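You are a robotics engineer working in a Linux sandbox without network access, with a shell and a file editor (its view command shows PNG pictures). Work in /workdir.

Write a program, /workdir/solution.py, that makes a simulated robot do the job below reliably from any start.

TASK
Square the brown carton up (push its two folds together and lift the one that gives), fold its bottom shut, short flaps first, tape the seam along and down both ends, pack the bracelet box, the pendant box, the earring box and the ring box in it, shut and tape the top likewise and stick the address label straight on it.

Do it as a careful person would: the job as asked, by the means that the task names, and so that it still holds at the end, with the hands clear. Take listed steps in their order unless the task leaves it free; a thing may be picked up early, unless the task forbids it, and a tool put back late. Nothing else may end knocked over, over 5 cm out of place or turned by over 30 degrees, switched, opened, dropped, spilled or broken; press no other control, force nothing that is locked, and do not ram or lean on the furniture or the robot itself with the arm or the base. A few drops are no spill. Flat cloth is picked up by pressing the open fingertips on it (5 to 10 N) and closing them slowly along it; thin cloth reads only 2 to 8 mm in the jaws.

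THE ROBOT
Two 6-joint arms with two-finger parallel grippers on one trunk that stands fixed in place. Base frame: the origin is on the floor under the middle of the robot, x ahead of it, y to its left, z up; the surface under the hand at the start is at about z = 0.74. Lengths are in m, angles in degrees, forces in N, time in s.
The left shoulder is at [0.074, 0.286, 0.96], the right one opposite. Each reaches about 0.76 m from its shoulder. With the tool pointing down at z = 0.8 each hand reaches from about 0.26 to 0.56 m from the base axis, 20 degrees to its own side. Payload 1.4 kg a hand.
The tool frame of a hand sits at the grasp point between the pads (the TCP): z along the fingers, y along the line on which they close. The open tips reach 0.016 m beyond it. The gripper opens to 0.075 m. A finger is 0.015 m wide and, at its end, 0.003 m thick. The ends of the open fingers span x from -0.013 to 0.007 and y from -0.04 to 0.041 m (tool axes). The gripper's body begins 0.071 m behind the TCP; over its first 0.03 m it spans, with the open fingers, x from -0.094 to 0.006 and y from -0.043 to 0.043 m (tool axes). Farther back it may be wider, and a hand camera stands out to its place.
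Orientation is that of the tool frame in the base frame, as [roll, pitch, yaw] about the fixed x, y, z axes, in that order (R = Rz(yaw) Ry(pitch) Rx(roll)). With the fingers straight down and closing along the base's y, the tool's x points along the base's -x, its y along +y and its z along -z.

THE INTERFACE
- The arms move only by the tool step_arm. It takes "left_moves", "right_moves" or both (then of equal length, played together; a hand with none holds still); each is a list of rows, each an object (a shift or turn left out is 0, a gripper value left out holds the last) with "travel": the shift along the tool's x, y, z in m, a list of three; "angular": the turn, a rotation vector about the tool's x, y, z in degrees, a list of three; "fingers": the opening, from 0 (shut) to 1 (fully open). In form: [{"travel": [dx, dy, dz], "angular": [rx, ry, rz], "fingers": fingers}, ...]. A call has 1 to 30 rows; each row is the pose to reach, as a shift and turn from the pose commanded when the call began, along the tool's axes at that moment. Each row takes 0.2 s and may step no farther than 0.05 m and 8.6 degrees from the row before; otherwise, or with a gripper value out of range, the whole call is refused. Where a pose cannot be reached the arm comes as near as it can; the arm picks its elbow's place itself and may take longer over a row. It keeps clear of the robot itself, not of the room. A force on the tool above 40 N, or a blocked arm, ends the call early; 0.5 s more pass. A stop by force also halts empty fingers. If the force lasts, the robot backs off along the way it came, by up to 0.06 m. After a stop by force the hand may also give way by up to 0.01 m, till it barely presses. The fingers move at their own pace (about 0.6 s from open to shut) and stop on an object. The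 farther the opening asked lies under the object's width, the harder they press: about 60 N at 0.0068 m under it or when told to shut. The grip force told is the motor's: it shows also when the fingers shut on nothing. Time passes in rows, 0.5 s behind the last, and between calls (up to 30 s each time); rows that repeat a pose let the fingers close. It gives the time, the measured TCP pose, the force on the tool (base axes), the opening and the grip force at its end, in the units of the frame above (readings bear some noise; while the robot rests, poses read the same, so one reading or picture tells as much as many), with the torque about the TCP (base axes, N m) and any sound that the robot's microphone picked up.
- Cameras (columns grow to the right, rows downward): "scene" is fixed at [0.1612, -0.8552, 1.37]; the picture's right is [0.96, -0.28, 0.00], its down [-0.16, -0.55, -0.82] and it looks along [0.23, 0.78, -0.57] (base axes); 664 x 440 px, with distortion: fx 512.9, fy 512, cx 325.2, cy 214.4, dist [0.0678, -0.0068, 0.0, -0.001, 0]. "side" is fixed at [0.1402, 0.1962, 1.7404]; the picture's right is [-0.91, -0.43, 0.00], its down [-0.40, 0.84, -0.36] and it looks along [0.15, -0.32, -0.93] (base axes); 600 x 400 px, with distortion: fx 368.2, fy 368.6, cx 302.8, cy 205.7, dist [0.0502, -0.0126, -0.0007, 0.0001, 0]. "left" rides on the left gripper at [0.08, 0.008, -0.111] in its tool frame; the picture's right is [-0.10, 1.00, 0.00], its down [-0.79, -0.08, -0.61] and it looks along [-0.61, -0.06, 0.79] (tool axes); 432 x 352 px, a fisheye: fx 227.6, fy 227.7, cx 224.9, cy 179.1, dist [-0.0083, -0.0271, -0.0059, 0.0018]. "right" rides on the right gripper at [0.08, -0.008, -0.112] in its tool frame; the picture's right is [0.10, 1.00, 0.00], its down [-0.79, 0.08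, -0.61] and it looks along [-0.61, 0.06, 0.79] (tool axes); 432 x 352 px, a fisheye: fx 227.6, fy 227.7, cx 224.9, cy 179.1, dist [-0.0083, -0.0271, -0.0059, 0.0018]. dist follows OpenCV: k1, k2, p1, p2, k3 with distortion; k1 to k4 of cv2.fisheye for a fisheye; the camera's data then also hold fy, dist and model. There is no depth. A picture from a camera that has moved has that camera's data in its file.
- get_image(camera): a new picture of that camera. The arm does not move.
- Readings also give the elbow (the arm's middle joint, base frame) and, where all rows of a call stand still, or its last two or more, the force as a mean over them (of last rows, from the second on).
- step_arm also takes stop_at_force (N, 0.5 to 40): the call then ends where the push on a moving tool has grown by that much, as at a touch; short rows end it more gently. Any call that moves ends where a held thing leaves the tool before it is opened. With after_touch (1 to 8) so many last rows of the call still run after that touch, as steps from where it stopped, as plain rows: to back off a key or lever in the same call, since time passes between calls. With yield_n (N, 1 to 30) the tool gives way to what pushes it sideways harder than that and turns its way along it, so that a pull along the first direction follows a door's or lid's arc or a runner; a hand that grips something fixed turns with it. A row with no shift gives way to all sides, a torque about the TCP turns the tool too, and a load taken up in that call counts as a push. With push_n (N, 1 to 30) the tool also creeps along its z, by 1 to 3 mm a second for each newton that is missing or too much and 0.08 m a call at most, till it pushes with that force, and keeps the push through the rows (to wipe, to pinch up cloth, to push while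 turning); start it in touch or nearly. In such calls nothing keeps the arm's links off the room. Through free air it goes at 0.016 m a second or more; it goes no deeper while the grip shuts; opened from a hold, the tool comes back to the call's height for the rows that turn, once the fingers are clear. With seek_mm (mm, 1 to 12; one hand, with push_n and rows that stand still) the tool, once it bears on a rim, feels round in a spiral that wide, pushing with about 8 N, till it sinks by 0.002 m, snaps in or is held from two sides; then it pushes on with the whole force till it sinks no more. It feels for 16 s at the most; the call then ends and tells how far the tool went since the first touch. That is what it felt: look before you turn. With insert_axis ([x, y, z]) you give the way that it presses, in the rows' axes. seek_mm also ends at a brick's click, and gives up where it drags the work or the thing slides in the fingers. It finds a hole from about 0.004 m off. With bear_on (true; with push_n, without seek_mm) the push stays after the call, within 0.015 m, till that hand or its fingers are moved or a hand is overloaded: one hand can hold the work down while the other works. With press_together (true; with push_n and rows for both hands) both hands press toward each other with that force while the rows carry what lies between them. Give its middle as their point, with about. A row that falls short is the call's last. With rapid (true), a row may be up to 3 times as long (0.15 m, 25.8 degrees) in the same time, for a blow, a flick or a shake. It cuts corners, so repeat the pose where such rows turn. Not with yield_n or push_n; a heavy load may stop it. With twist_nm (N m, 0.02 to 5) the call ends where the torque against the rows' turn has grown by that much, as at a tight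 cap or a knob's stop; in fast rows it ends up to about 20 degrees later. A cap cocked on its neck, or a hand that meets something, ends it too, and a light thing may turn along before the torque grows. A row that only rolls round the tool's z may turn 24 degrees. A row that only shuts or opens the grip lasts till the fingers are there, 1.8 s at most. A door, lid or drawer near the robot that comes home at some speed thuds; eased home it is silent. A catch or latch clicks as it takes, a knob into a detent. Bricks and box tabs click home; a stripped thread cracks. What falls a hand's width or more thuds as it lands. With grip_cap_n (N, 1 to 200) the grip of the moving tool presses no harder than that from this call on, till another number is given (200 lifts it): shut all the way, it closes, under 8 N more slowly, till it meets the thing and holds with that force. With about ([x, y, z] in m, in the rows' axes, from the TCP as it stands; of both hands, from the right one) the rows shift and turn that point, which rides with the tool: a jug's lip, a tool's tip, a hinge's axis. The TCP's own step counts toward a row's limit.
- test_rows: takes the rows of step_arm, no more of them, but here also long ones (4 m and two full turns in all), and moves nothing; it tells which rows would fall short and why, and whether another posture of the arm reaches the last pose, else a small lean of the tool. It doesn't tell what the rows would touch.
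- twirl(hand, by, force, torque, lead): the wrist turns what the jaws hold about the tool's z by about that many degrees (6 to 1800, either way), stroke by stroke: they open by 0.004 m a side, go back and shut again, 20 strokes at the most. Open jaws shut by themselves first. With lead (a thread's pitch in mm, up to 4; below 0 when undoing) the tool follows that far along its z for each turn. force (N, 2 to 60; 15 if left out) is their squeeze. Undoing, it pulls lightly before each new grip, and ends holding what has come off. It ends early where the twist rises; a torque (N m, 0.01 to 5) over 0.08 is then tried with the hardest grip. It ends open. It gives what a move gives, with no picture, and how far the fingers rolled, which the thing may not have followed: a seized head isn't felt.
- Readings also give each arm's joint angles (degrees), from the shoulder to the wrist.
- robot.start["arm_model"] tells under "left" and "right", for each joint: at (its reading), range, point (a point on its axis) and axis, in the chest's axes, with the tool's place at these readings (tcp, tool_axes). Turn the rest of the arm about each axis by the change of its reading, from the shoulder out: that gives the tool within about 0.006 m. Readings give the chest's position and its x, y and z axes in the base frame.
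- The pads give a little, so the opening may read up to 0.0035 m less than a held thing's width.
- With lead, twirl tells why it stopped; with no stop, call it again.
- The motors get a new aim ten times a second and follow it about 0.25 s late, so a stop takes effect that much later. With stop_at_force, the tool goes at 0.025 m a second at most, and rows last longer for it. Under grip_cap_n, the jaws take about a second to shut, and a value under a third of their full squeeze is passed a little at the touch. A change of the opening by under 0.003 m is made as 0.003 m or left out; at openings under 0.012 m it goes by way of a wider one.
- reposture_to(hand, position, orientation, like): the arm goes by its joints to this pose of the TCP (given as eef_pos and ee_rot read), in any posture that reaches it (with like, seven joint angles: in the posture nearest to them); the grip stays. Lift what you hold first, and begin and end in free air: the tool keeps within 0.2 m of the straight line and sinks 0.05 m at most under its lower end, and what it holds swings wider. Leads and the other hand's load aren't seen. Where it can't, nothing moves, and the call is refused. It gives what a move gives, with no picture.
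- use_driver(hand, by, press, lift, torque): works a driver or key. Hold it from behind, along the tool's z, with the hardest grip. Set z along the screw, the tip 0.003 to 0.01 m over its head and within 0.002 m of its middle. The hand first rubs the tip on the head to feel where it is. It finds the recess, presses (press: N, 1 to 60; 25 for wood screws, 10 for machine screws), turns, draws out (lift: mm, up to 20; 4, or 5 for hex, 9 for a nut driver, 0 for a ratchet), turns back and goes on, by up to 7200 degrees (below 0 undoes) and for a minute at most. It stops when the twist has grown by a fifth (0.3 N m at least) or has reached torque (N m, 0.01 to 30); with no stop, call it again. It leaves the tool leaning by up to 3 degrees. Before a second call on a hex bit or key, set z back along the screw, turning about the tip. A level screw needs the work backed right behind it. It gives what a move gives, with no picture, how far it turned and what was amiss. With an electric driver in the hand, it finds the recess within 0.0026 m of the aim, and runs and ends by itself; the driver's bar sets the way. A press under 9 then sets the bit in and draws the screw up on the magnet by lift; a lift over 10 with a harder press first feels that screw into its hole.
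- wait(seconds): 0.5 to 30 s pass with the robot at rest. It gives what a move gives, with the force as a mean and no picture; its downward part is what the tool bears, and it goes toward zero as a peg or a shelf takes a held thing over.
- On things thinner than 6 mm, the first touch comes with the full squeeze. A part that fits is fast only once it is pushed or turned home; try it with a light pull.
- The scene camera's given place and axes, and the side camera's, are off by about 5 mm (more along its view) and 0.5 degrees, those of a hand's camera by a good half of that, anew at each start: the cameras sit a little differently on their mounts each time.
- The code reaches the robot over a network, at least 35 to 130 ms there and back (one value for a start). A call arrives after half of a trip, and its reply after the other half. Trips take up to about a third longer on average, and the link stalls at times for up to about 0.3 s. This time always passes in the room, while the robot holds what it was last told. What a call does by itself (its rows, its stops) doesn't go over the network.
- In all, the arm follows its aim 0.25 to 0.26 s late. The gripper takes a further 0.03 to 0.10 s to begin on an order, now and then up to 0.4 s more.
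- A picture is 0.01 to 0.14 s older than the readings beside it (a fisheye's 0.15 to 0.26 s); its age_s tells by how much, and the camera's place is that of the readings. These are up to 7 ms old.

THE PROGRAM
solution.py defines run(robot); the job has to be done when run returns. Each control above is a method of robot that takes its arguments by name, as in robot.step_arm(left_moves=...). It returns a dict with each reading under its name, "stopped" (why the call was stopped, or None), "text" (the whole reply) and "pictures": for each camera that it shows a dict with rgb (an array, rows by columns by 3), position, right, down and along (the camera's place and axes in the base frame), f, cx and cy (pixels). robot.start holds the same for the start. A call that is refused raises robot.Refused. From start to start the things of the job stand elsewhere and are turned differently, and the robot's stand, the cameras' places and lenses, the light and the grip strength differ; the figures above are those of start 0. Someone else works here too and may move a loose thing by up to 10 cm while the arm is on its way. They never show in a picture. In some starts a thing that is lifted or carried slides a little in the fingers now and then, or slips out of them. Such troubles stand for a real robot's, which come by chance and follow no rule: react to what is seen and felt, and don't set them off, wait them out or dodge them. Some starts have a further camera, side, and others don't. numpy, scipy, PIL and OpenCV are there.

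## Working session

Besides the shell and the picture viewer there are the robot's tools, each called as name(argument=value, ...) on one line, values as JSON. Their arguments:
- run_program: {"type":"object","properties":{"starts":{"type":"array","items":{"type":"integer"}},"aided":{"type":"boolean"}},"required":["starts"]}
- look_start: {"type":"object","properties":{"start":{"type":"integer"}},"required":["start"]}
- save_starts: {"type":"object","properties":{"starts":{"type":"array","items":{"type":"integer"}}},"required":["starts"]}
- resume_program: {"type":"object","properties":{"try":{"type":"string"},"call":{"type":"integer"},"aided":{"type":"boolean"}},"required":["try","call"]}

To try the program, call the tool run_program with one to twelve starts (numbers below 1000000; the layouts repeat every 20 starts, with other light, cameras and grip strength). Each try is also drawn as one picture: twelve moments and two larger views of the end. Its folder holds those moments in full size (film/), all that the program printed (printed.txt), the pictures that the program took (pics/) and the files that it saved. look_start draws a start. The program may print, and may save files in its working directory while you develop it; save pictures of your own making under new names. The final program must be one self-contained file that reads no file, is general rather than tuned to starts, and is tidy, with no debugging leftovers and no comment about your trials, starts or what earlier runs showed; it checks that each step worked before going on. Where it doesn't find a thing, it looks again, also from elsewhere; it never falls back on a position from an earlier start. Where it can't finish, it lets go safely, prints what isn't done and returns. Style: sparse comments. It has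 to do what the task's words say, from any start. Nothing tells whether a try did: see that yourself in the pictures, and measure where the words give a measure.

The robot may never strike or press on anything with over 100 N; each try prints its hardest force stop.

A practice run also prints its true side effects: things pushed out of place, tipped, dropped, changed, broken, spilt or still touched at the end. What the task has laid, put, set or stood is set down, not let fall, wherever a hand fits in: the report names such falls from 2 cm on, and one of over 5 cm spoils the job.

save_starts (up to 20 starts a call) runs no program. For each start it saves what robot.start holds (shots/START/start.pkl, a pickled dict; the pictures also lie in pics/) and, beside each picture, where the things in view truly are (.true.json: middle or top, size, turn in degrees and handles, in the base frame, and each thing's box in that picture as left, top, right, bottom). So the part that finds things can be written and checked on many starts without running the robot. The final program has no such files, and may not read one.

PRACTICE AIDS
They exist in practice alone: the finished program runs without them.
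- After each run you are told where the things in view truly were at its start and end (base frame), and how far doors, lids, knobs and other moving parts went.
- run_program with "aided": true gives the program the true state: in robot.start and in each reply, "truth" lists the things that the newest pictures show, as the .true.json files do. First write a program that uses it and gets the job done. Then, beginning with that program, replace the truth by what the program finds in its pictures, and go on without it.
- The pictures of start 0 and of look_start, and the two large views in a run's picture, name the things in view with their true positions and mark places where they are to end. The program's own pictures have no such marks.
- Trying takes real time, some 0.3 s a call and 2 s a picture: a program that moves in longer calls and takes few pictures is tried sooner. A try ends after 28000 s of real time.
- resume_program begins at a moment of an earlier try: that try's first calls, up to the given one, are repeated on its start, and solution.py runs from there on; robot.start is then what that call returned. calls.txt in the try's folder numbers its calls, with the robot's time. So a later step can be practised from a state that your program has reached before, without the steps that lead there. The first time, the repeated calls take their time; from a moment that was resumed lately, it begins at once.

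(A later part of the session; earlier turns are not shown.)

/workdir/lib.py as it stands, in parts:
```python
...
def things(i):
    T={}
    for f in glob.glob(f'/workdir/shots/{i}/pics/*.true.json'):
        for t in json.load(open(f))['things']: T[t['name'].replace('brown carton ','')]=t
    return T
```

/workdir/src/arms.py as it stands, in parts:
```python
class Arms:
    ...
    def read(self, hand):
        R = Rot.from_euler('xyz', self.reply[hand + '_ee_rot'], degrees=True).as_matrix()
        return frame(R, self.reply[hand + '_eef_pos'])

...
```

```bash
cd /workdir && cat src/carton.py src/turning.py src/folding.py
```

```text
LONG, WIDE, FLAP, BOARD = 0.2, 0.14, 0.0715, 0.0035
WALLS = ('front', 'right', 'back', 'left')


def plates(skew=90.0, bottom=(0, 0, 0, 0), top=(0, 0, 0, 0)):
    """Pose and size of each wall and flap, seen from the front wall: x along it, y towards the top, z inwards."""
    out, corner = {}, vec(-LONG / 2, 0, BOARD)
    for i, name in enumerate(WALLS):
        length, half = ((LONG, 0.048), (WIDE, 0.044))[i % 2]
        R = turn(Y, -(skew * (i % 2) + 180 * (i // 2)))
        wall = frame(R, corner + R @ vec(length / 2, 0, -BOARD / 2))
        corner = corner + R[:, 0] * length
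        out[name + ' wall'] = wall, vec(length, 2 * half, BOARD)
        for end, side, folds in (('bottom', -1, bottom), ('top', 1, top)):
            hinge = frame(turn(X, side * folds[i]), (0, side * half, 0))
            out[f'{name} {end} flap'] = wall @ hinge @ frame(p=(0, side * FLAP / 2, 0)), vec(length - 0.005, FLAP, BOARD)
    return out
HALF = vec(0.1035, 0.1195, 0.0735)
SHUT = 0.04975


def resting(R, xy, ends, lift=0.0):
    """Pose of the carton's middle when it is turned by R and its lowest edge is lift above the table."""
    corners = block((-HALF[0], HALF[0]), ends, (-HALF[2], HALF[2])) @ R.T
    return frame(R, (*xy[:2], TABLE + lift - corners[:, 2].min()))


def rolled(U, degrees, edge):
    """U tipped away from the robot about an edge that runs along its x."""
    hinge = frame(p=(0, *edge))
    return U @ hinge @ frame(turn(X, -degrees)) @ inv(hinge)


def hull(U, ends):
    return [around(U, block((-HALF[0], HALF[0]), ends, (-HALF[2], HALF[2])))]


def stand_up(room, U, depth, place):
    """Takes the carton, which lies open towards -y of U, by its upper flap and stands it at place (x, y, yaw)."""
    arms = room.arms
    ends, edge = (-HALF[1], depth), (depth, -HALF[2])
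    first = rolled(U, 15, edge)
    last = resting(turn(Z, place[2]) @ turn(X, -90), place, ends)
    way = [first] + [resting(T[:3, :3], T[:2, 3], ends, 0.016) for T in (blend(first, last, s) for s in np.linspace(0.12, 1, 8))]
    parts = {n: solid(frame(p=(0, 0, -HALF[2])) @ T, *size) for n, (T, size) in plates().items()}
    held = [parts.pop('back bottom flap'), parts.pop('back wall')]
    grips = np.array([tool((a, -0.104, 0.0717), turn(Z, yaw) @ Y, side * turn(Z, yaw) @ X)
                      for a in np.arange(-0.06, 0.061, 0.015) for yaw in range(-60, 61, 10) for side in (1, -1)])
    free = np.minimum(gap_to(carried(grips, hand_skin(0.03)), parts.values()).min(-1),
                      gap_to(carried(grips, hand_skin(0.03, 0.049)), held).min(-1))
    grips, free = grips[free > 0.006], free[free > 0.006]
    poses = np.array([first] * 2 + way + [last, last]) @ grips[:, None]
    poses[:, :2, :3, 3] = (U @ grips)[:, None, :3, 3]
    poses[:, 0, :3, 3] += 0.06 * (U[:3, :3] @ -grips[:, :3, 2].T).T + 0.008 * Z
    poses[:, -1, :3, 3] += 0.05 * Z - 0.02 * poses[:, -1, :3, 2]
    scores = {hand: np.minimum(room.ease(hand, poses, 0.03, room.solids('carton')).min(1), 2.5 * free) for hand in HANDS}
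    hand = max(HANDS, key=lambda h: scores[h].max())
    path = list(poses[scores[hand].argmax()])
    print('stand_up', hand, round(scores[hand].max(), 3), grips[scores[hand].argmax()][:3, 2:].T)
    room.things['carton'] = hull(U, ends)
    room.travel(hand, path[0], 0.03)
    arms.go(**{hand: path[0]}, hold=1)
    arms.correct(hand)
    arms.go(**{hand: path[1]}, speed=0.1); st(arms, 'in'); snap(arms, 'side'); carton_truth(arms)
    arms.go(**{hand: path[2]}, speed=0.06)
    arms.grip(hand, 0); st(arms, 'grip'); carton_truth(arms)
    arms.go(**{hand: path[3:-2]}, speed=0.12, spin=25, hold=1); st(arms, 'up'); carton_truth(arms)
    arms.go(**{hand: path[-2]}, speed=0.03, hold=1); st(arms, 'down'); carton_truth(arms)
    arms.grip(hand, 0.03)
    arms.go(**{hand: path[-1]}, speed=0.1)
    room.things['carton'] = hull(last, ends)
    room.park(hand)


def tube(S):
    return S @ frame(turn(X, -90), (0, 0, -0.048))


def tip_plan(room, hand, S):
    """Poses in which two fingertips, pressed on the carton's top, draw it over its near edge and let it slide down."""
    pivot = S @ frame(p=(0, -HALF[2], TABLE - S[2, 3]))
    touch = vec(0, 0.024, S[2, 3] - TABLE)
    spots = [touch + 0.03 * Z] + [turn(X, a) @ touch for a in (0, 10, 20, 29, 37)] + [(0, -0.085, 0.125), (0, -0.09, 0.095), (0, -0.13, 0.12)]
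    turns = [turn(X, lean) for lean in (45, 40, 50, 35, 55)]
    poses = np.array([[fingertip(pivot, p, R @ -Z, side * R @ Y) for p in spots] for R in turns for side in (1, -1)])
    gaps = np.minimum(room.ease(hand, poses, 0.055, room.solids('carton')).min(1), 0.02)
    print('   tip', hand, np.round(gaps, 3))
    return gaps.max(), list(poses[gaps.argmax()])


def tip_over(room, S):
    arms = room.arms
    plans = {hand: tip_plan(room, hand, S) for hand in HANDS}
    hand = max(HANDS, key=lambda h: plans[h][0])
    path = plans[hand][1]
    room.travel(hand, path[0], 0.055)
    arms.go(**{hand: blend(path[0], path[1], 0.5)}, speed=0.05, hold=1)
    arms.settle(hand)
    arms.go(**{hand: path[1]}, speed=0.04, hold=2, push={hand: -4 * Z})
    for T, force in zip(path[2:], (4, 4, 3, 2, 0, 0, 0)):
        arms.go(**{hand: T}, speed=0.04, push={hand: -force * Z}); st(arms, 'tip', [hand]); carton_truth(arms)
    room.things['carton'] = [solid(S @ frame(p=(0, -0.06, -0.09)), 0.22, 0.2, 0.16)]
    room.park(hand)


def drag_plan(room, hand, spots):
    """Poses in which a shut fingertip comes down on the first of some spots and passes the others; with the room left."""
    bearing = np.degrees(np.arctan2(*(spots[0] - room.arms.kin[hand].points[0])[1::-1]))
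    turns = [turn(Z, bearing + aside) @ turn(Y, -lean) @ turn(Z, roll)
             for aside in (-40, -20, 0, 20, 40) for lean in (10, 20, 30, 40) for roll in (-60, -30, 0, 30, 60)]
    spots = [spots[0] + 0.04 * Z, *spots, spots[-1] + 0.04 * Z]
    poses = np.array([[fingertip(np.eye(4), p, R @ -Z, R @ -X) for p in spots] for R in turns])
    return poses


def drag(room, T, goal, spots, force=4.0):
    """Slides the thing at T over the table to goal with two fingertips pressed on spots of it."""
    arms, paths, beside = room.arms, {}, []
    for hand, spot in zip(HANDS, spots):
        poses = drag_plan(room, hand, [at(blend(T, goal, s), spot) for s in np.linspace(0, 1, 5)])
        middle = at(T, np.mean(spots, 0)); out = unit(at(T, spot) - middle)
        gaps = np.minimum(room.ease(hand, poses, 0.0, room.solids('carton') + beside, room.things['carton'], 0.03).min(1),
                          ((carried(poses[:, 1], hand_skin(0.0)) - middle) @ out).min(-1))
        paths[hand] = list(poses[gaps.argmax()]); print('drag', hand, gaps.max(), paths[hand][1][:3, 2])
        beside = [s for P in paths[hand][1:-1:2] for s in room.arm(hand, arms.solve(hand, P)[0], 0.0)]
    for hand in HANDS:
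        room.travel(hand, paths[hand][0], 0.0)
    arms.go(**{h: shifted(p[1], 0.015 * Z) for h, p in paths.items()}, speed=0.06, hold=1)
    arms.settle(*HANDS)
    arms.go(**{h: p[1] for h, p in paths.items()}, speed=0.04, hold=1)
    arms.go(**{h: p[1] for h, p in paths.items()}, hold=2, push=dict.fromkeys(HANDS, -force * Z)); st(arms, 'on'); carton_truth(arms)
    for i in range(2, 6):
        arms.go(**{h: p[i] for h, p in paths.items()}, speed=0.04); st(arms, 'drag'); carton_truth(arms)
    arms.go(**{h: p[5] for h, p in paths.items()}, hold=1, push=dict.fromkeys(HANDS, 0 * Z))
    arms.go(**{h: p[6] for h, p in paths.items()}, speed=0.08); carton_truth(arms)
FINE = skin(hand_shape(0.003), 0.008)


def sprung(angle):
    return 0.68 * (angle - 16.5)


def hinge(S, k, angle=0.0):
    """Frame of flap k (near, right, far, left) of the mouth S: x along its crease, z along the flap."""
    R = turn(Z, 90 * k)
    return S @ frame(R @ turn(X, -angle), R @ (vec(0, -0.10175, -0.004) if k % 2 else vec(0, -0.07175, 0)))


def flap(S, k, angle=0.0):
    return solid(hinge(S, k, angle) @ frame(p=(0, 0, FLAP / 2)), (LONG, WIDE)[k % 2] - 0.005, BOARD, FLAP)


def wall(S, k):
    return solid(hinge(S, k) @ frame(p=(0, 0, -0.08)), (LONG, WIDE)[k % 2], BOARD, 0.16)


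def fingertip(S, p, z, x):
    T = S @ tool(p, z, x)
    return shifted(T, -0.016 * T[:3, 2])


def bend_plan(room, S, k, folds, most):
    """The best hand and poses to take flap k by its edge and turn it inwards; with the room that they leave."""
    reach = (LONG, WIDE)[k % 2] / 2 - 0.016
    grips = np.array([tool((s, 0, FLAP - 0.014), turn(Y, lean) @ -Z, side * turn(Y, lean) @ X)
                      for s in np.linspace(-reach, reach, 9) for lean in range(-90, 91, 10) for side in (1, -1)
                      if (abs(lean) <= 50 if k % 2 else abs(lean) >= 50 and s * np.sign(lean) == reach)])
    angles = np.linspace(0, most, 5)
    poses = np.array([hinge(S, k, a) for a in np.r_[0, angles, sprung(most), sprung(most)]]) @ grips[:, None]
    poses[:, 0, :3, 3] += 0.05 * Z
    poses[:, -1, :3, 3] += 0.04 * hinge(S, k, sprung(most))[:3, 2] + 0.015 * Z - 0.03 * poses[:, -1, :3, 2]
    shut = carried(poses, FINE)
    beside = [flap(S, j, folds[j]) for j in range(4) if (j - k) % 2] + [wall(S, j) for j in range(4)]
    free = np.min([gap_to(shut[:, :5], beside).min((-1, -2)), gap_to(shut, [flap(S, (k + 2) % 4, folds[k - 2])]).min((-1, -2)) - 0.008,
                   gap_to(carried(hinge(S, k) @ grips, hand_skin(0.03, 0.049)), [flap(S, k)]).min(-1)], axis=0)
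    poses, free = poses[free > 0], free[free > 0]
    if not len(free):
        return -1.0, None, None
    scores = {hand: np.minimum(room.ease(hand, poses, 0.03, room.solids('carton')).min(1), 1.5 * free) for hand in HANDS}
    hand = max(HANDS, key=lambda h: scores[h].max())
    return scores[hand].max(), hand, list(poses[scores[hand].argmax()])


def bend(room, S, k, folds, most=52):
    arms = room.arms
    gap, hand, path = bend_plan(room, S, k, folds, most); print('bend', k, hand, gap)
    room.travel(hand, path[0], 0.03)
    arms.go(**{hand: path[0]}, hold=1)
    arms.settle(hand)
    arms.go(**{hand: path[1]}, speed=0.1); st(arms, 'in', [hand])
    arms.grip(hand, 0); st(arms, 'grip', [hand]); carton_truth(arms)
    for T in path[2:6]:
        arms.go(**{hand: T}, speed=0.05, spin=20, hold=1, push={hand: -6 * Z}); st(arms, 'bend', [hand]); carton_truth(arms)
        if apart(arms.pose(hand), T)[0] > 0.03:
            break
    arms.go(**{hand: path[6]}, speed=0.05, spin=20, push={hand: 0 * Z}); carton_truth(arms)
    arms.grip(hand, 0.03)
    arms.go(**{hand: path[7]}, speed=0.1); snap(arms, 'side'); carton_truth(arms)


def push_plan(room, S, hand, k, start, most):
    """Poses in which two fingertips, coming down outside a short flap, push it over; with the room that they leave."""
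    angles = np.r_[start - 15, np.linspace(start, most, 8)]
    styles = [(first, last, aside) for first in (5, 15, 25, 35) for last in (38, 44) for aside in (-16, -8, 0, 8, 16)]
    paths = []
    for first, last, aside in styles:
        path = []
        for angle in angles:
            lean = np.interp(angle, (20, 80, 110, 150), (first, last, last, 24))
            R = hinge(S, k)[:3, :3] @ turn(Y, np.interp(angle, (20, 80), (aside, 0))) @ turn(X, lean)
            T, H = tool((0, 0, 0), R @ -Z, R @ -Y), hinge(S, k, angle)
            tips, touch = at(T, [(-0.006, 0, 0.016), (0.007, 0, 0.016)]), np.interp(angle, (25, 90), (0.056, 0.045))
            path.append(shifted(T, at(H, (0, -BOARD / 2, touch)) - tips[(tips @ H[:3, 1]).argmax()]))
        paths.append([shifted(path[0], 0.05 * Z)] + path)
    gaps = room.ease(hand, np.array(paths), 0.04, room.solids('carton') + [flap(S, 0), flap(S, 2)]).min(1)
    best = np.argmax(np.minimum(gaps, 0.012) + [first / 20000 - abs(aside) / 3000 for first, _, aside in styles])
    return gaps[best], paths[best]


def fold_pair(room, S, start, most=162, dwell=15):
    """Pushes both short flaps far in at once, so that the carton stays between the hands and the flaps stay down."""
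    arms = room.arms
    plans = {hand: push_plan(room, S, hand, k, start, most) for hand, k in zip(HANDS, (3, 1))}; print('pair', [round(p[0], 3) for p in plans.values()])
    paths = {hand: path for hand, (_, path) in plans.items()}
    for hand in HANDS:
        room.travel(hand, paths[hand][0], 0.04)
    arms.go(**{h: p[:2] for h, p in paths.items()}, speed=0.1, hold=1); st(arms, 'beside'); carton_truth(arms)
    arms.correct(*HANDS)
    for k in range(3, 10):
        arms.go(**{h: p[k] for h, p in paths.items()}, speed=0.04, hold=1)
    arms.wait(dwell); st(arms, 'pushed'); carton_truth(arms)
    arms.go(**{h: p[8] for h, p in paths.items()}, speed=0.05)
    arms.go(**{h: [p[7], p[6], p[5], shifted(p[5], 0.05 * Z)] for h, p in paths.items()}, speed=0.08); carton_truth(arms)


def slide_plan(room, S, folds, goal):
    """The best hand and poses to take a long flap by its edge and slide the carton to goal; with the room that they leave."""
    best = -1.0, None, None
    grips = np.array([tool((s, 0, FLAP - 0.014), turn(Y, lean) @ -Z, side * turn(Y, lean) @ X)
                      for s in np.linspace(-0.08, 0.08, 5) for lean in range(-70, 71, 10) for side in (1, -1)])
    for k in (0, 2):
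        card = [flap(S, j, folds[j]) for j in range(4) if j != k] + [wall(S, j) for j in range(4)]
        held = hinge(S, k, folds[k]) @ grips
        free = np.minimum(gap_to(carried(held, hand_skin(0.03, 0.049)), [flap(S, k, folds[k])]).min(-1),
                          gap_to(carried(held, hand_skin(0.03)), card).min(-1))
        poses = np.array([hinge(blend(S, goal, s), k, folds[k]) @ frame(p=Z * 0.05 * (i in (0, 6)))
                          for i, s in enumerate((0, 0, 0.25, 0.5, 0.75, 1, 1))]) @ grips[free > 0.003, None]
        poses[:, (0, -1), :3, 3] += 0.025 * Z - 0.02 * poses[:, (0, -1), :3, 2]
        for hand in HANDS if len(poses) else ():
            scores = np.minimum(room.ease(hand, poses, 0.03, room.solids('carton')).min(1), 2 * free[free > 0.003])
            best = max(best, (scores.max(), hand, list(poses[scores.argmax()])), key=lambda b: b[0])
    return best


def slide(room, S, folds, goal):
    arms = room.arms
    gap, hand, path = slide_plan(room, S, folds, goal); print('slide', hand, gap)
    room.travel(hand, path[0], 0.03)
    arms.go(**{hand: path[0]}, hold=1)
    arms.settle(hand)
    arms.go(**{hand: path[1]}, speed=0.1)
    arms.grip(hand, 0); st(arms, 'grip', [hand]); carton_truth(arms)
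    arms.go(**{hand: path[2:-1]}, speed=0.06, spin=20, hold=1); st(arms, 'slid', [hand]); carton_truth(arms)
    arms.grip(hand, 0.03)
    arms.go(**{hand: path[-1]}, speed=0.1); carton_truth(arms)
    room.things['carton'] = [(T @ S @ inv(goal), half) for T, half in room.things['carton']]
```

```bash
cd /workdir && cat src/taping.py src/packing.py src/dev.py lib.py
```

```text
ROLLER = vec(0.141, -0.05, 0)
G = tool((-0.05, -0.018, -0.002), turn(Y, -18) @ -Z, X)
GUN = np.vstack([skin([block((-0.153, -0.033), (-0.027, -0.009), (-0.015, 0.015))]),
                 skin([block((0.128, 0.154), (-0.063, -0.02), (-0.029, 0.029))]),
                 [(0.033 + 0.055 * np.cos(t), 0.0075 + 0.055 * np.sin(t), z) for t in np.radians(np.arange(0, 360, 20)) for z in (-0.029, 0, 0.029)]])


def gun_pose(c, s, p, gam):
    g = np.radians(gam)
    x, y = s * np.cos(g) + Z * np.sin(g), s * np.sin(g) - Z * np.cos(g)
    R = np.column_stack([x, y, np.cross(x, y)])
    return frame(R, c + s * p[0] + Z * p[1] - R @ ROLLER)


def roller_pose(S, x, z, gam):
    return gun_pose(S[:3, 3], -S[:3, 0], (-x, z), gam) @ G


def pressing(T, force):
    """The wrench at the TCP that gives a force at the roller."""
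    return np.r_[force, np.cross(at(T @ inv(G), ROLLER) - T[:3, 3], force)]


def straddle(S, x, z, lean):
    return fingertip(S, (x, 0, z), turn(Y, -lean) @ -Z, -X)


def hold_plan(room, S):
    """Poses in which the shut left hand comes to press on the far flap, clear of the gun's way; with the room left."""
    turns = [turn(Z, bearing) @ turn(Y, -lean) @ turn(Z, roll)
             for bearing in range(-90, -44, 15) for lean in (50, 60, 70, 80) for roll in range(-180, 180, 30)]
    poses = np.array([[fingertip(S, (x, 0.056, z), R @ -Z, R @ -X) for z in (0.03, 0.007)] for R in turns for x in (0, 0.025)])
    guns = [roller_pose(S, *p) for p in ((0.06, 0.014, -85), (0, 0.014, -102), (-0.05, 0.014, -118), (-0.116, 0, -135), (-0.116, -0.055, -115))]
    right = [s for T in guns for s in room.arm('right', room.arms.solve('right', T)[0], 0.022)]
    gaps = room.ease('left', poses, 0.0, room.solids('carton') + right, room.things['carton'], 0.03).min(1)
    return gaps.max(), list(poses[gaps.argmax()])


class Stroke:
    """Guides the gun's roller in short steps round the mouth S, making up for what it lags."""

    def __init__(self, arms, S):
        self.arms, self.S, self.lead, self.aside = arms, S, np.zeros(3), 0.004

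    def roller(self):
        return at(inv(self.S) @ self.arms.pose('right') @ inv(G), ROLLER)

    def step(self, x, z, tilt, force, free, speed=0.03, hold=0):
        """Force (along, up) is pressed with; free tells in which of the two the roller is steered."""
        T = shifted(roller_pose(self.S, x, z, tilt), self.S[:3, :3] @ (self.lead + self.aside * Y))
        push = pressing(T, self.S[:3, :3] @ vec(force[0], 0, force[1]))
        self.arms.go(right=T, speed=speed, spin=20, hold=hold, push=dict(right=push))
        miss = vec(x, self.aside, z) - self.roller()
        self.lead = np.clip(self.lead + 0.45 * miss * (free[0], 1, free[1]), -0.025, 0.025)
        K = inv(self.S) @ centre_truth(self.arms, False); print('  ', round(x, 3), round(z, 3), round(tilt), 'miss', np.round(miss * 1000), 'lead', np.round(self.lead * 1000), 'carton', np.round(K[:3, 3] * 1000), np.round(rotvec(K[:3, :3] @ turn(X, 90))))
        return self.arms.reply['text']


def shut_long_flaps(room, S):
    """Brings the left fingers down astride both half-bent flaps and presses them shut."""
    arms = room.arms
    room.travel('left', straddle(S, -0.035, 0.095, 35), 0.075)
    arms.go(left=straddle(S, -0.035, 0.08, 35), hold=1)
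    arms.settle('left')
    for z, opening, force in ((0.04, 0.075, 0), (0.025, 0.05, 5), (0.002, 0.03, 10), (0.002, 0.03, 20)):
        arms.go(left=straddle(S, -0.035, z, 35), speed=0.05, hold=1, fingers=opening, push=dict(left=-Z * force)); st(arms, 'press', ['left']); carton_truth(arms)


def tape_start(room, S):
    arms, stroke = room.arms, Stroke(room.arms, S)
    stroke.step(0.135, -0.055, -65, (0, 0), (0, 0), 0.06, 2)
    arms.settle('right')
    stroke.lead[:] = 0
    stroke.step(0.116, -0.055, -65, (-8, 0), (0, 0), hold=3)
    for z in (-0.045, -0.035, -0.025, -0.015, -0.007):
        stroke.step(0.116, z, -65, (-8, 0), (0, 0.6))
    for x, z, tilt in ((0.116, -0.005, -65), (0.118, 0.017, -68), (0.1, 0.019, -72), (0.088, 0.015, -75)):
        stroke.step(x, z, tilt, (0, 0), (z > 0, z > 0))
    stroke.lead[2] = 0
    for x, force in ((0.087, 5), (0.085, 12), (0.078, 12), (0.069, 12), (0.06, 12)):
        stroke.step(x, 0.013, -85 + 300 * (x - 0.06), (0, -force), (1, 0), 0.02, 1)
    return stroke


def tape_end(room, stroke):
    for x in np.arange(0.05, -0.091, -0.01):
        stroke.step(x, 0.013, np.interp(x, (-0.09, 0.06), (-132, -85)), (0, -12), (1, 0))
    for x, z in ((-0.091, 0.013), (-0.105, 0.017), (-0.121, 0.011), (-0.121, -0.004), (-0.118, -0.014)):
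        stroke.step(x, z, -135, (0, 0), (1, x < -0.1))
    stroke.lead[0] = 0
    stroke.step(-0.116, -0.015, -136, (4, 0), (0, 1), 0.02, 1)
    for z in (-0.016, -0.024, -0.032, -0.04, -0.048, -0.056):
        stroke.step(-0.116, z, -137, (8, 0), (0, 1), 0.02, 1)
    for tilt in (-128, -120, -113):
        stroke.step(-0.118, -0.056, tilt, (8, 0), (0, 1), 0.02)
    stroke.step(-0.12, -0.064, -113, (8, 0), (0, 1), 0.02)
    for x, z in ((-0.12, -0.064), (-0.135, -0.064), (-0.15, -0.064), (-0.17, -0.05), (-0.19, -0.02)):
        stroke.step(x, z, -115, (0, 0), (0, 1))
BOXES = {'pendant': vec(0.08, 0.056, 0.03), 'earring': vec(0.066, 0.052, 0.028),
         'bracelet': vec(0.12, 0.042, 0.026), 'ring': vec(0.05, 0.05, 0.038)}
SLOTS = {'pendant': (-0.047, 0.01), 'earring': (0.05, 0.01), 'bracelet': (-0.032, -0.02), 'ring': (0.062, -0.017)}
FLOOR, RIM = 0.0075, 0.1715


def cuboid(size):
    return block(*np.outer(size, (-0.5, 0.5)))


def box_grip(name, yaw, tilt, shift, lean=0):
    """Tool pose, seen from a box, with the jaws across its upper half."""
    R = turn(X, lean) @ turn(Y, -tilt)
    return fingertip(frame(turn(Z, yaw)), (shift, 0, BOXES[name][2] / 2 - 0.014), R @ -Z, R @ X)


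def box_turns(name):
    return range(0, 360, 90 if BOXES[name][0] == BOXES[name][1] else 180)


def table_poses(poses):
    """From poses at a box on the table: those well above it, just above it and at it."""
    poses = np.repeat(poses[..., None, :, :], 3, -3)
    poses[..., 0, :3, 3] += 0.05 * Z - 0.02 * poses[..., 0, :3, 2]
    poses[..., 1, :3, 3] += 0.03 * Z
    return poses


def in_carton(poses, opening):
    """Room between the hand and the open carton, for poses seen from the middle of its foot."""
    pts = carried(poses, skin(hand_shape(opening), 0.008))
    aside, over = (vec(LONG, WIDE) / 2 - np.abs(pts[..., :2])).min(-1), pts[..., 2] - RIM
    return np.where(over > 0, np.hypot(np.maximum(aside, 0), over), aside).min(-1)


def pack_plan(room, foot, name):
    """How to hold a box (tilt and shift) and the right hand's pose that sets it down in the carton."""
    size, (x, y) = BOXES[name], SLOTS[name]
    ways = [(tilt, shift, lean) for tilt in (17, 21, 25, 29) for lean in (4, 8, 12, 16)
            for shift in (-0.012, -0.006, 0, 0.006, 0.012, 0.02, 0.028) if abs(shift) < size[0] / 2 - 0.015]
    poses = []
    for tilt, shift, lean in ways:
        R = turn(X, np.sign(y) * lean) @ turn(Z, 90 - 90 * np.sign(x))
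        low = FLOOR + 0.038 - 0.85 * size[2] - (cuboid(size) @ R.T)[:, 2].min() - 0.004
        poses.append(frame(R, (x, y, low)) @ box_grip(name, 0, tilt, shift))
    poses = np.array(poses)
    reach = room.arms.solve('right', foot @ frame(p=0.03 * Z) @ poses)[1]
    gaps = np.minimum(in_carton(poses, size[1] + 0.006), reach / 300)
    best = np.argmax(gaps - [abs(shift) / 12 + lean / 8000 for _, shift, lean in ways])
    print('pack_plan', name, ways[best], round(gaps[best], 4), round(reach[best]))
    return ways[best][:2], poses[best]


def shove_poses(name):
    """A shut fingertip comes down beside a box in the carton and pushes it to the far wall."""
    x, y = SLOTS[name]
    width, poses = BOXES[name][1], []
    for across, lean in ((y - width / 2 - 0.016, -14), (WIDE / 2 - width - 0.005, 3)):
        R = turn(X, lean) @ turn(Z, 90 - 90 * np.sign(x)) @ turn(Y, -18.5)
        poses.append(fingertip(np.eye(4), (0.037 * np.sign(x), across, 0.026), R @ -Z, R @ X))
    return poses


def free_cells(room):
    return np.array([(x, y) for x in np.arange(0.3, 0.6, 0.03) for y in np.arange(-0.3, 0.28, 0.03)])


def reachable(room, hand, poses, name):
    """Room for a hand at table poses (any leading shape) round the named box."""
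    return room.ease(hand, table_poses(poses), 0.075, room.solids(name), behind=0.0).min(-1)


def relay_plan(room, name, B, places, worth):
    """The hand, grip and place (of some with their worth) that suit best to move a box over the table."""
    size, best = BOXES[name], (-1.0,)
    holds = [(yaw, tilt, shift) for yaw in box_turns(name) for tilt in range(-50, 51, 10)
             for shift in np.unique(np.clip((-0.025, 0, 0.025), 0.028 - size[0] / 2, size[0] / 2 - 0.028) if size[0] > 0.07 else [0])]
    for hand in HANDS:
        for lean in (0, -12, 12, -24, 24):
            gaps = np.minimum(reachable(room, hand, B @ np.array([box_grip(name, *h, lean) for h in holds]), name), 0.014)
            gaps -= [abs(tilt) / 10000 + abs(shift) / 10 + abs(lean) / 4000 for _, tilt, shift in holds]
            for i in np.argsort(-gaps)[:6]:
                if gaps[i] > best[0] and gaps[i] > -0.008:
                    scores = np.minimum(reachable(room, hand, places @ box_grip(name, *holds[i]), name) + worth, gaps[i]) + worth / 4
                    j = scores.argmax()
                    if scores[j] > best[0]:
                        best = scores[j], hand, B @ box_grip(name, *holds[i], lean), box_grip(name, *holds[i]), places[j]
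    return best


def take(room, hand, name, pose, grip):
    arms = room.arms
    above, near, pose = table_poses(pose)
    room.travel(hand, above, 0.075)
    arms.go(**{hand: near}, speed=0.08, hold=1)
    arms.settle(hand)
    arms.go(**{hand: pose}, speed=0.05, hold=1); st(arms, 'at', [hand])
    arms.grip(hand, 0, grip_cap_n=30); st(arms, 'grip', [hand])
    room.things.pop(name)
    room.held[hand] = at(inv(grip), skin([cuboid(BOXES[name])]))
    arms.go(**{hand: above}, speed=0.08, hold=1); st(arms, 'lifted', [hand])


def put(room, hand, name, B, grip):
    arms = room.arms
    above, near, pose = table_poses(B @ grip)
    room.travel(hand, above)
    arms.go(**{hand: shifted(pose, 0.015 * Z)}, speed=0.08, hold=1)
    arms.settle(hand)
    arms.go(**{hand: pose}, speed=0.04, hold=1); st(arms, 'put', [hand])
    arms.grip(hand, 0.075)
    room.held[hand] = np.zeros((0, 3))
    arms.go(**{hand: [near, above]}, speed=0.1)
    room.things[name] = [solid(B, *BOXES[name])]


def stow(room, foot, name, pose):
    arms, width = room.arms, BOXES[name][1]
    up = lambda T, height: foot @ shifted(T, height * Z)
    middle = tool(pose[:3, 3] * (1, 0, 1), pose[:3, 2] * (1, 0, 1), pose[:3, 0] * (1, 0, 1))
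    room.travel('right', up(middle, 0.17))
    arms.settle('right')
    for T in (up(middle, 0.09), up(pose, 0.03)):
        arms.go(right=T, speed=0.07, hold=1); st(arms, 'down', ['right'])
        arms.correct('right')
    arms.go(right=up(pose, 0), speed=0.04, hold=1); st(arms, 'in', ['right']); snap(arms, 'right', 'side'); box_truth(arms, foot)
    arms.grip('right', width + 0.008)
    room.held['right'] = np.zeros((0, 3))
    arms.go(right=up(pose, 0.03), speed=0.06, hold=1); box_truth(arms, foot)
    if SLOTS[name][1] > 0:
        pose, end = shove_poses(name); print('shove', in_carton(np.array([pose, end]), 0.0))
        arms.grip('right', 0)
        arms.go(right=up(pose, 0.03), speed=0.05, hold=1)
        arms.settle('right')
        arms.go(right=[up(pose, 0), up(end, 0)], speed=0.04, spin=20, hold=1); st(arms, 'shoved', ['right']); box_truth(arms, foot)
        pose = blend(pose, end, 0.6)
        arms.go(right=up(pose, 0), speed=0.05, spin=20)
    arms.go(right=[up(pose, 0.03), up(middle, 0.09), up(middle, 0.17)], speed=0.1, hold=1); snap(arms, 'right', 'side'); box_truth(arms, foot)


def pack(room, foot, name, find):
    hold, pose = pack_plan(room, foot, name)
    grips = np.array([box_grip(name, yaw, *hold) for yaw in box_turns(name)])
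    for _ in range(3):
        B = find(name)
        gaps = reachable(room, 'right', B @ grips, name); print(name, 'direct', gaps)
        if gaps.max() > 0.006:
            take(room, 'right', name, B @ grips[gaps.argmax()], grips[gaps.argmax()])
            return stow(room, foot, name, pose)
        places = np.array([frame(turn(Z, yaw), (*p, B[2, 3])) for p in free_cells(room) for yaw in range(0, 180, 15)])
        places = places[gap_to(carried(places, skin([cuboid(BOXES[name])])), room.solids(name)).min(-1) > 0.025]
        worth = np.minimum(reachable(room, 'right', places[:, None] @ grips, name).max(-1), 0.03) - 0.03
        places, worth = places[worth > -0.022], worth[worth > -0.022]
        places = np.concatenate([places @ frame(turn(Z, yaw)) for yaw in (0, 180)])
        plan = relay_plan(room, name, B, places, np.tile(worth, 2) / 4); print('relay', len(places), plan[:2], plan[-1][:3, 3], yaw_of(plan[-1]))
        score, hand, pick, grip, place = plan
        room.park(other(hand))
        take(room, hand, name, pick, grip)
        put(room, hand, name, place, grip)
        room.park(hand)

import pickle as _pk
np.set_printoptions(precision=4, suppress=True, linewidth=200)
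CAM = {'right': frame(np.array([[0.10, 1.0, 0.0], [-0.79, 0.08, -0.61], [-0.61, 0.06, 0.79]]).T, (0.08, -0.008, -0.112)),
       'left': frame(np.array([[-0.10, 1.0, 0.0], [-0.79, -0.08, -0.61], [-0.61, -0.06, 0.79]]).T, (0.08, 0.008, -0.111))}
for _h in CAM: CAM[_h][:3, :3] = Rot.from_matrix(CAM[_h][:3, :3]).as_matrix()


def truth(A):
    return {t['name'].replace('brown carton ', ''): t for t in A.reply.get('truth', [])}


def st(A, tag='', hands=HANDS):
    s = f"[{A.reply['time']:.1f}] {tag} stop={A.reply['stopped']}"
    for h in hands:
        d = A.pose(h)[:3, 3] - A.told(h)[:3, 3]
        s += f" | {h[0]} p{np.round(A.pose(h)[:3,3],3)} lag{np.round(d*1000).astype(int)} {apart(A.pose(h),A.told(h))[1]:.1f}d F{np.round(A.force(h)).astype(int)} w{A.width(h)*1000:.1f}"
    for k in A.reply:
        if 'sound' in k or 'hear' in k or 'micro' in k: s += f" {k}:{A.reply[k]}"
    print(s)


def look_pose(hand, target, dist, direction, up):
    """tool pose whose camera looks at target along direction"""
    a = unit(direction); d = unit(-np.asarray(up, float) + a * np.dot(up, a))
    return frame(np.column_stack([np.cross(d, a), d, a]), np.asarray(target) - a * dist) @ inv(CAM[hand])


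def watchdog(seconds):
    import faulthandler
    faulthandler.dump_traceback_later(seconds, exit=True)


class Counted:
    def __init__(self, robot, calls=0):
        self._r, self.calls, self.start, self.Refused = robot, calls, robot.start, robot.Refused
    def __getattr__(self, name):
        f = getattr(self._r, name)
        def g(**kw):
            self.calls += 1
            r = f(**kw)
            if name != 'get_image':
                odd = [l for l in r['text'].split('\n') if not l.startswith(('time', 'left_', 'right_', 'chest', 'left joints', 'right joints', 'truth', 'stops so far')) and l.strip()]
                if odd: print('   TEXT', self.calls, ' / '.join(odd)[:400])
            return r
        return g


def checkpoint(A, name, **extra):
    A.wait(0.5)
    d = {k: v for k, v in A.__dict__.items() if k not in ('robot', 'kin')}
    d['kin'] = {h: k.__dict__ for h, k in A.kin.items()}
    _pk.dump((d, extra, A.robot.calls), open(f'ck_{name}.pkl', 'wb'))
    print('CHECKPOINT', name, 'call', A.robot.calls)


def restore(robot, run, name):
    import glob
    d, extra, calls = _pk.load(open(glob.glob(f'/workdir/runs/{run}*/ck_{name}.pkl')[0], 'rb'))
    A = Arms.__new__(Arms); A.__dict__.update(d); A.robot = Counted(robot, calls)
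    A.kin = {}
    A.__dict__.setdefault('push', {h: np.zeros(6) for h in HANDS})
    A.__dict__.setdefault('trim', {h: np.zeros(6) for h in HANDS})
    A.__dict__.setdefault('load', dict.fromkeys(HANDS, (0.0, Z)))
    A.__dict__.setdefault('drag', {h: DRAG.copy() for h in HANDS})
    s0 = _pk.load(open('/workdir/shots/0/start.pkl', 'rb'))
    for h, k in d['kin'].items():
        A.kin[h] = Kinematics(s0['arm_model'][h], vec(0, 0, 0.96))
        if 'neck' in k: A.kin[h].__dict__.update(k)
    return A, extra


def angles(A):
    T = truth(A)
    s = ' '.join(f"{''.join(w[0] if w != 'back' else 'k' for w in n.split())}={t['now']:.0f}" for n, t in sorted(T.items()) if 'now' in t)
    c = T.get('brown carton')
    print('   ', s, '' if c is None else (c['centre'], c['yaw'], c['tilt']))


_LOG = open('log.txt', 'a', buffering=1) if '/runs/' in __import__('os').getcwd() else None
def print(*a, **k):
    __import__('builtins').print(*a, **k, file=_LOG)


def flat_truth(A):
    T=truth(A); c=vec(*T['inside']['top']); yaw=T['inside']['yaw']
    c=c+turn(Z,yaw)@Y*0.042
    return on_table(c[0],c[1],yaw)


def tip(F, p, z, x):
    T = F @ tool(p, z, x)
    return shifted(T, -0.016 * T[:3, 2])


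def snap(A, *cams):
    for c in cams or ('scene', 'side'):
        A.look(c)




def gun_truth(A):
    t = truth(A).get('red tape gun')
    print('    gun', None if t is None else {k: v for k, v in t.items() if k not in ('name', 'box')})


def carton_truth(A, show=True):
    T = truth(A)
    skew = T['right wall']['now'] if 'right wall' in T else T['left wall']['now'] if 'left wall' in T else 180 - T['back wall']['now']
    f = {e: [T.get(f'{w} {e} flap', {}).get('now', np.nan) for w in WALLS] for e in ('bottom', 'top')}
    M = plates(skew, np.nan_to_num(f['bottom']), np.nan_to_num(f['top'])); M['brown carton'] = M['front wall']
    names = [n for n in M if n in T]
    a = np.array([M[n][0][:3, 3] for n in names]); b = np.array([T[n]['centre'] for n in names])
    R = Rot.align_vectors(b - b.mean(0), a - a.mean(0))[0].as_matrix()
    F = frame(R, b.mean(0) - R @ a.mean(0)); err = np.abs(at(F, a) - b).max()
    F = getattr(A, 'M', np.eye(4)) @ F
    if show: print(f"    carton c{np.round(at(F,(0,0,0.0735)),3)} rpy{np.round(Rot.from_matrix(F[:3,:3]).as_euler('xyz',degrees=True),1)} skew {skew:.0f} bot{f['bottom']} top{f['top']} n{len(names)} err{err*1000:.1f}")
    return F, skew


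def centre_truth(A, show=True):
    F, t = carton_truth(A, show)
    return F @ frame(p=(0.07 * np.cos(np.radians(t)), 0, 0.0035 + 0.07 * np.sin(np.radians(t))))


def stand_truth(A, height):
    K = centre_truth(A); yaw = wrap(yaw_of(K) + 90, 180) - 90
    return frame(turn(Z, yaw), (*K[:2, 3], TABLE + height))


def shut_hull(S,h,up=0.0): return [solid(S@frame(p=(0,0,(up-h)/2)),0.207,0.147,h+up)]


def true_box(A, name):
    t = truth(A).get(name + ' box')
    if t is None: return None
    return getattr(A, 'M', np.eye(4)) @ frame(turn(Z, t['yaw'] + (90 if t['size'][1] > t['size'][0] else 0)), t['centre'])


def box_truth(A, foot):
    out = []
    try: K = inv(foot) @ centre_truth(A, False); out.append(f"carton {np.round(K[:2,3]*1000)} {wrap(yaw_of(K),180):.0f}")
    except Exception: pass
    for n in BOXES:
        B = true_box(A, n)
        if B is not None and np.abs((inv(foot) @ B)[:2, 3]).max() < 0.11:
            B = inv(foot) @ B; out.append(f"{n} {np.round(B[:3,3]*1000)} y{wrap(yaw_of(B),180):.0f} t{truth(A)[n+' box']['tilt']}")
    print('    ', *out)
import pickle, json, glob, os, sys
for _p in ('base','arms','vision','room','carton','dev'): exec(open(f'/workdir/src/{_p}.py').read())
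def start(i): return pickle.load(open(f'/workdir/shots/{i}/start.pkl','rb'))
def loadview(f):
    d=json.load(open(f[:-4]+'.json')); d['rgb']=cv2.imread(f)[:,:,::-1]; return View(d)
_s=start(0)
KIN={h:Kinematics(_s['arm_model'][h],vec(0,0,0.96)) for h in HANDS}
def ik(h,T): return KIN[h].solve(T)
import builtins; P=builtins.print
def ortho(v,F,xr,yr,res=0.0005):
    xs=np.arange(xr[0],xr[1],res); ys=np.arange(yr[1],yr[0],-res)
    g=np.stack(np.meshgrid(xs,ys),-1); g=np.concatenate([g,g[...,:1]*0],-1)
    px=v.project(at(F,g)).astype(np.float32)
    im=cv2.remap(v.rgb[:,:,::-1].copy(),px[...,0],px[...,1],cv2.INTER_CUBIC)
    return np.clip((im/max(np.percentile(im,97),1)*0.92)**0.7*255,0,255).astype(np.uint8)
def grid(im,xr,yr,res=0.0005,step=0.02):
    o=im.copy()
    for x in np.arange(np.ceil(xr[0]/step)*step,xr[1],step):
        c=int(round((x-xr[0])/res)); cv2.line(o,(c,0),(c,im.shape[0]),(255,255,0),1); cv2.putText(im,f'{x*100:.0f}',(c+2,12),0,0.4,(0,255,255)); cv2.putText(o,f'{x*100:.0f}',(c+2,12),0,0.4,(0,255,255))
    for y in np.arange(np.ceil(yr[0]/step)*step,yr[1],step):
        r=int(round((yr[1]-y)/res)); cv2.line(o,(0,r),(im.shape[1],r),(255,255,0),1); cv2.putText(im,f'{y*100:.0f}',(2,r-2),0,0.4,(0,255,255)); cv2.putText(o,f'{y*100:.0f}',(2,r-2),0,0.4,(0,255,255))
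    return cv2.addWeighted(im,0.75,o,0.25,0)
def tile(ims,cols,name='a'):
    H=max(i.shape[0] for i in ims);W=max(i.shape[1] for i in ims)
    ims=[np.pad(i,((0,H-i.shape[0]),(0,W-i.shape[1]),(0,0))) for i in ims]
    while len(ims)%cols: ims.append(ims[0]*0)
    cv2.imwrite(f'/workdir/v/{name}.png',np.vstack([np.hstack(ims[r:r+cols]) for r in range(0,len(ims),cols)]))
def things(i):
    T={}
    for f in glob.glob(f'/workdir/shots/{i}/pics/*.true.json'):
        for t in json.load(open(f))['things']: T[t['name'].replace('brown carton ','')]=t
    return T
```

```bash
cd /workdir; ls; ls runs | tail -8; ls shots/0 shots/0/pics; python3 - <<'E'
exec(open('lib.py').read())
for k,t in things(0).items(): P(k,{a:b for a,b in t.items() if a not in('name','box')})
E
```

```text
__pycache__
an1.py
cal1.pkl
cal1.py
cal2.py
col.py
last.sh
lib.py
log.sh
maps.py
mk.sh
pics
plan_cal.py
rep.sh
runs
shots
show.py
solution.py
src
start0
t.out
t.py
v
064_start17
065_start17
066_start17
067_start17
068_start17
069_start17
070_start17
071_start17
shots/0:
pics
start.pkl

shots/0/pics:
000_left.json
000_left.png
000_left.true.json
000_right.json
000_right.png
000_right.true.json
000_scene.json
000_scene.png
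000_scene.true.json
000_side.json
000_side.png
000_side.true.json
brown carton {'centre': [0.32, -0.175, 0.742], 'size': [0.2, 0.096, 0.004], 'yaw': -82.0, 'tilt': 0, 'foot_top_z': [0.74, 0.743]}
bracelet box {'centre': [0.547, -0.076, 0.753], 'size': [0.12, 0.042, 0.026], 'yaw': 70.0, 'tilt': 0, 'foot_top_z': [0.74, 0.766]}
inside {'top': [0.278, -0.181, 0.813], 'size': [0.188, 0.128], 'yaw': -82.0}
pendant box {'centre': [0.292, 0.188, 0.755], 'size': [0.056, 0.08, 0.03], 'yaw': 79.0, 'tilt': 0, 'foot_top_z': [0.74, 0.77]}
earring box {'centre': [0.271, -0.025, 0.754], 'size': [0.052, 0.066, 0.028], 'yaw': -85.0, 'tilt': 0, 'foot_top_z': [0.74, 0.768]}
ring box {'centre': [0.353, 0.105, 0.759], 'size': [0.05, 0.05, 0.038], 'yaw': -112.0, 'tilt': 0, 'foot_top_z': [0.74, 0.778]}
address label {'centre': [0.505, 0.125, 0.815], 'size': [0.06, 0.1, 0.0], 'yaw': -80.0, 'tilt': 0, 'foot_top_z': [0.814, 0.816]}
left wall {'centre': [0.316, -0.145, 0.748], 'moves': 'turns', 'axis': [-0.99, -0.13, 0.0], 'pivot': [0.325, -0.214, 0.749], 'now': 2.0, 'shut_open': [90.0, 0.0]}
back wall {'centre': [0.338, -0.314, 0.751], 'moves': 'turns', 'axis': [-0.99, -0.13, 0.0], 'pivot': [0.352, -0.413, 0.749], 'now': 178.0, 'shut_open': [90.0, 0.0]}
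front top flap {'centre': [0.403, -0.164, 0.742], 'handles': [[0.43, -0.16, 0.742]], 'moves': 'turns', 'axis': [0.13, -0.99, 0.0], 'pivot': [0.367, -0.168, 0.742], 'now': 0.0, 'shut_open': [90.0, 0.0]}
left top flap {'centre': [0.395, -0.134, 0.748], 'handles': [[0.422, -0.131, 0.748]], 'moves': 'turns', 'axis': [-0.13, 0.99, -0.03], 'pivot': [0.359, -0.139, 0.748], 'now': 0.0, 'shut_open': [90.0, 0.0]}
front bottom flap {'centre': [0.237, -0.186, 0.742], 'handles': [[0.205, -0.158, 0.742]], 'moves': 'turns', 'axis': [-0.13, 0.99, 0.0], 'pivot': [0.272, -0.181, 0.742], 'now': 0.0, 'shut_open': [90.0, 0.0]}
left bottom flap {'centre': [0.236, -0.156, 0.748], 'handles': [[0.212, -0.181, 0.749]], 'moves': 'turns', 'axis': [0.13, -0.99, 0.03], 'pivot': [0.272, -0.151, 0.748], 'now': 0.0, 'shut_open': [90.0, 0.0]}
back top flap {'centre': [0.421, -0.302, 0.751], 'handles': [[0.448, -0.299, 0.751]], 'moves': 'turns', 'axis': [-0.13, 0.99, 0.0], 'pivot': [0.386, -0.307, 0.751], 'now': 0.0, 'shut_open': [90.0, 0.0]}
back bottom flap {'centre': [0.255, -0.325, 0.751], 'handles': [[0.232, -0.36, 0.751]], 'moves': 'turns', 'axis': [0.13, -0.99, 0.0], 'pivot': [0.291, -0.32, 0.751], 'now': 0.0, 'shut_open': [90.0, 0.0]}
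right wall {'centre': [0.342, -0.344, 0.744], 'moves': 'turns', 'axis': [-0.99, -0.13, 0.0], 'pivot': [0.333, -0.274, 0.743], 'now': 2.0, 'shut_open': [90.0, 0.0]}
```

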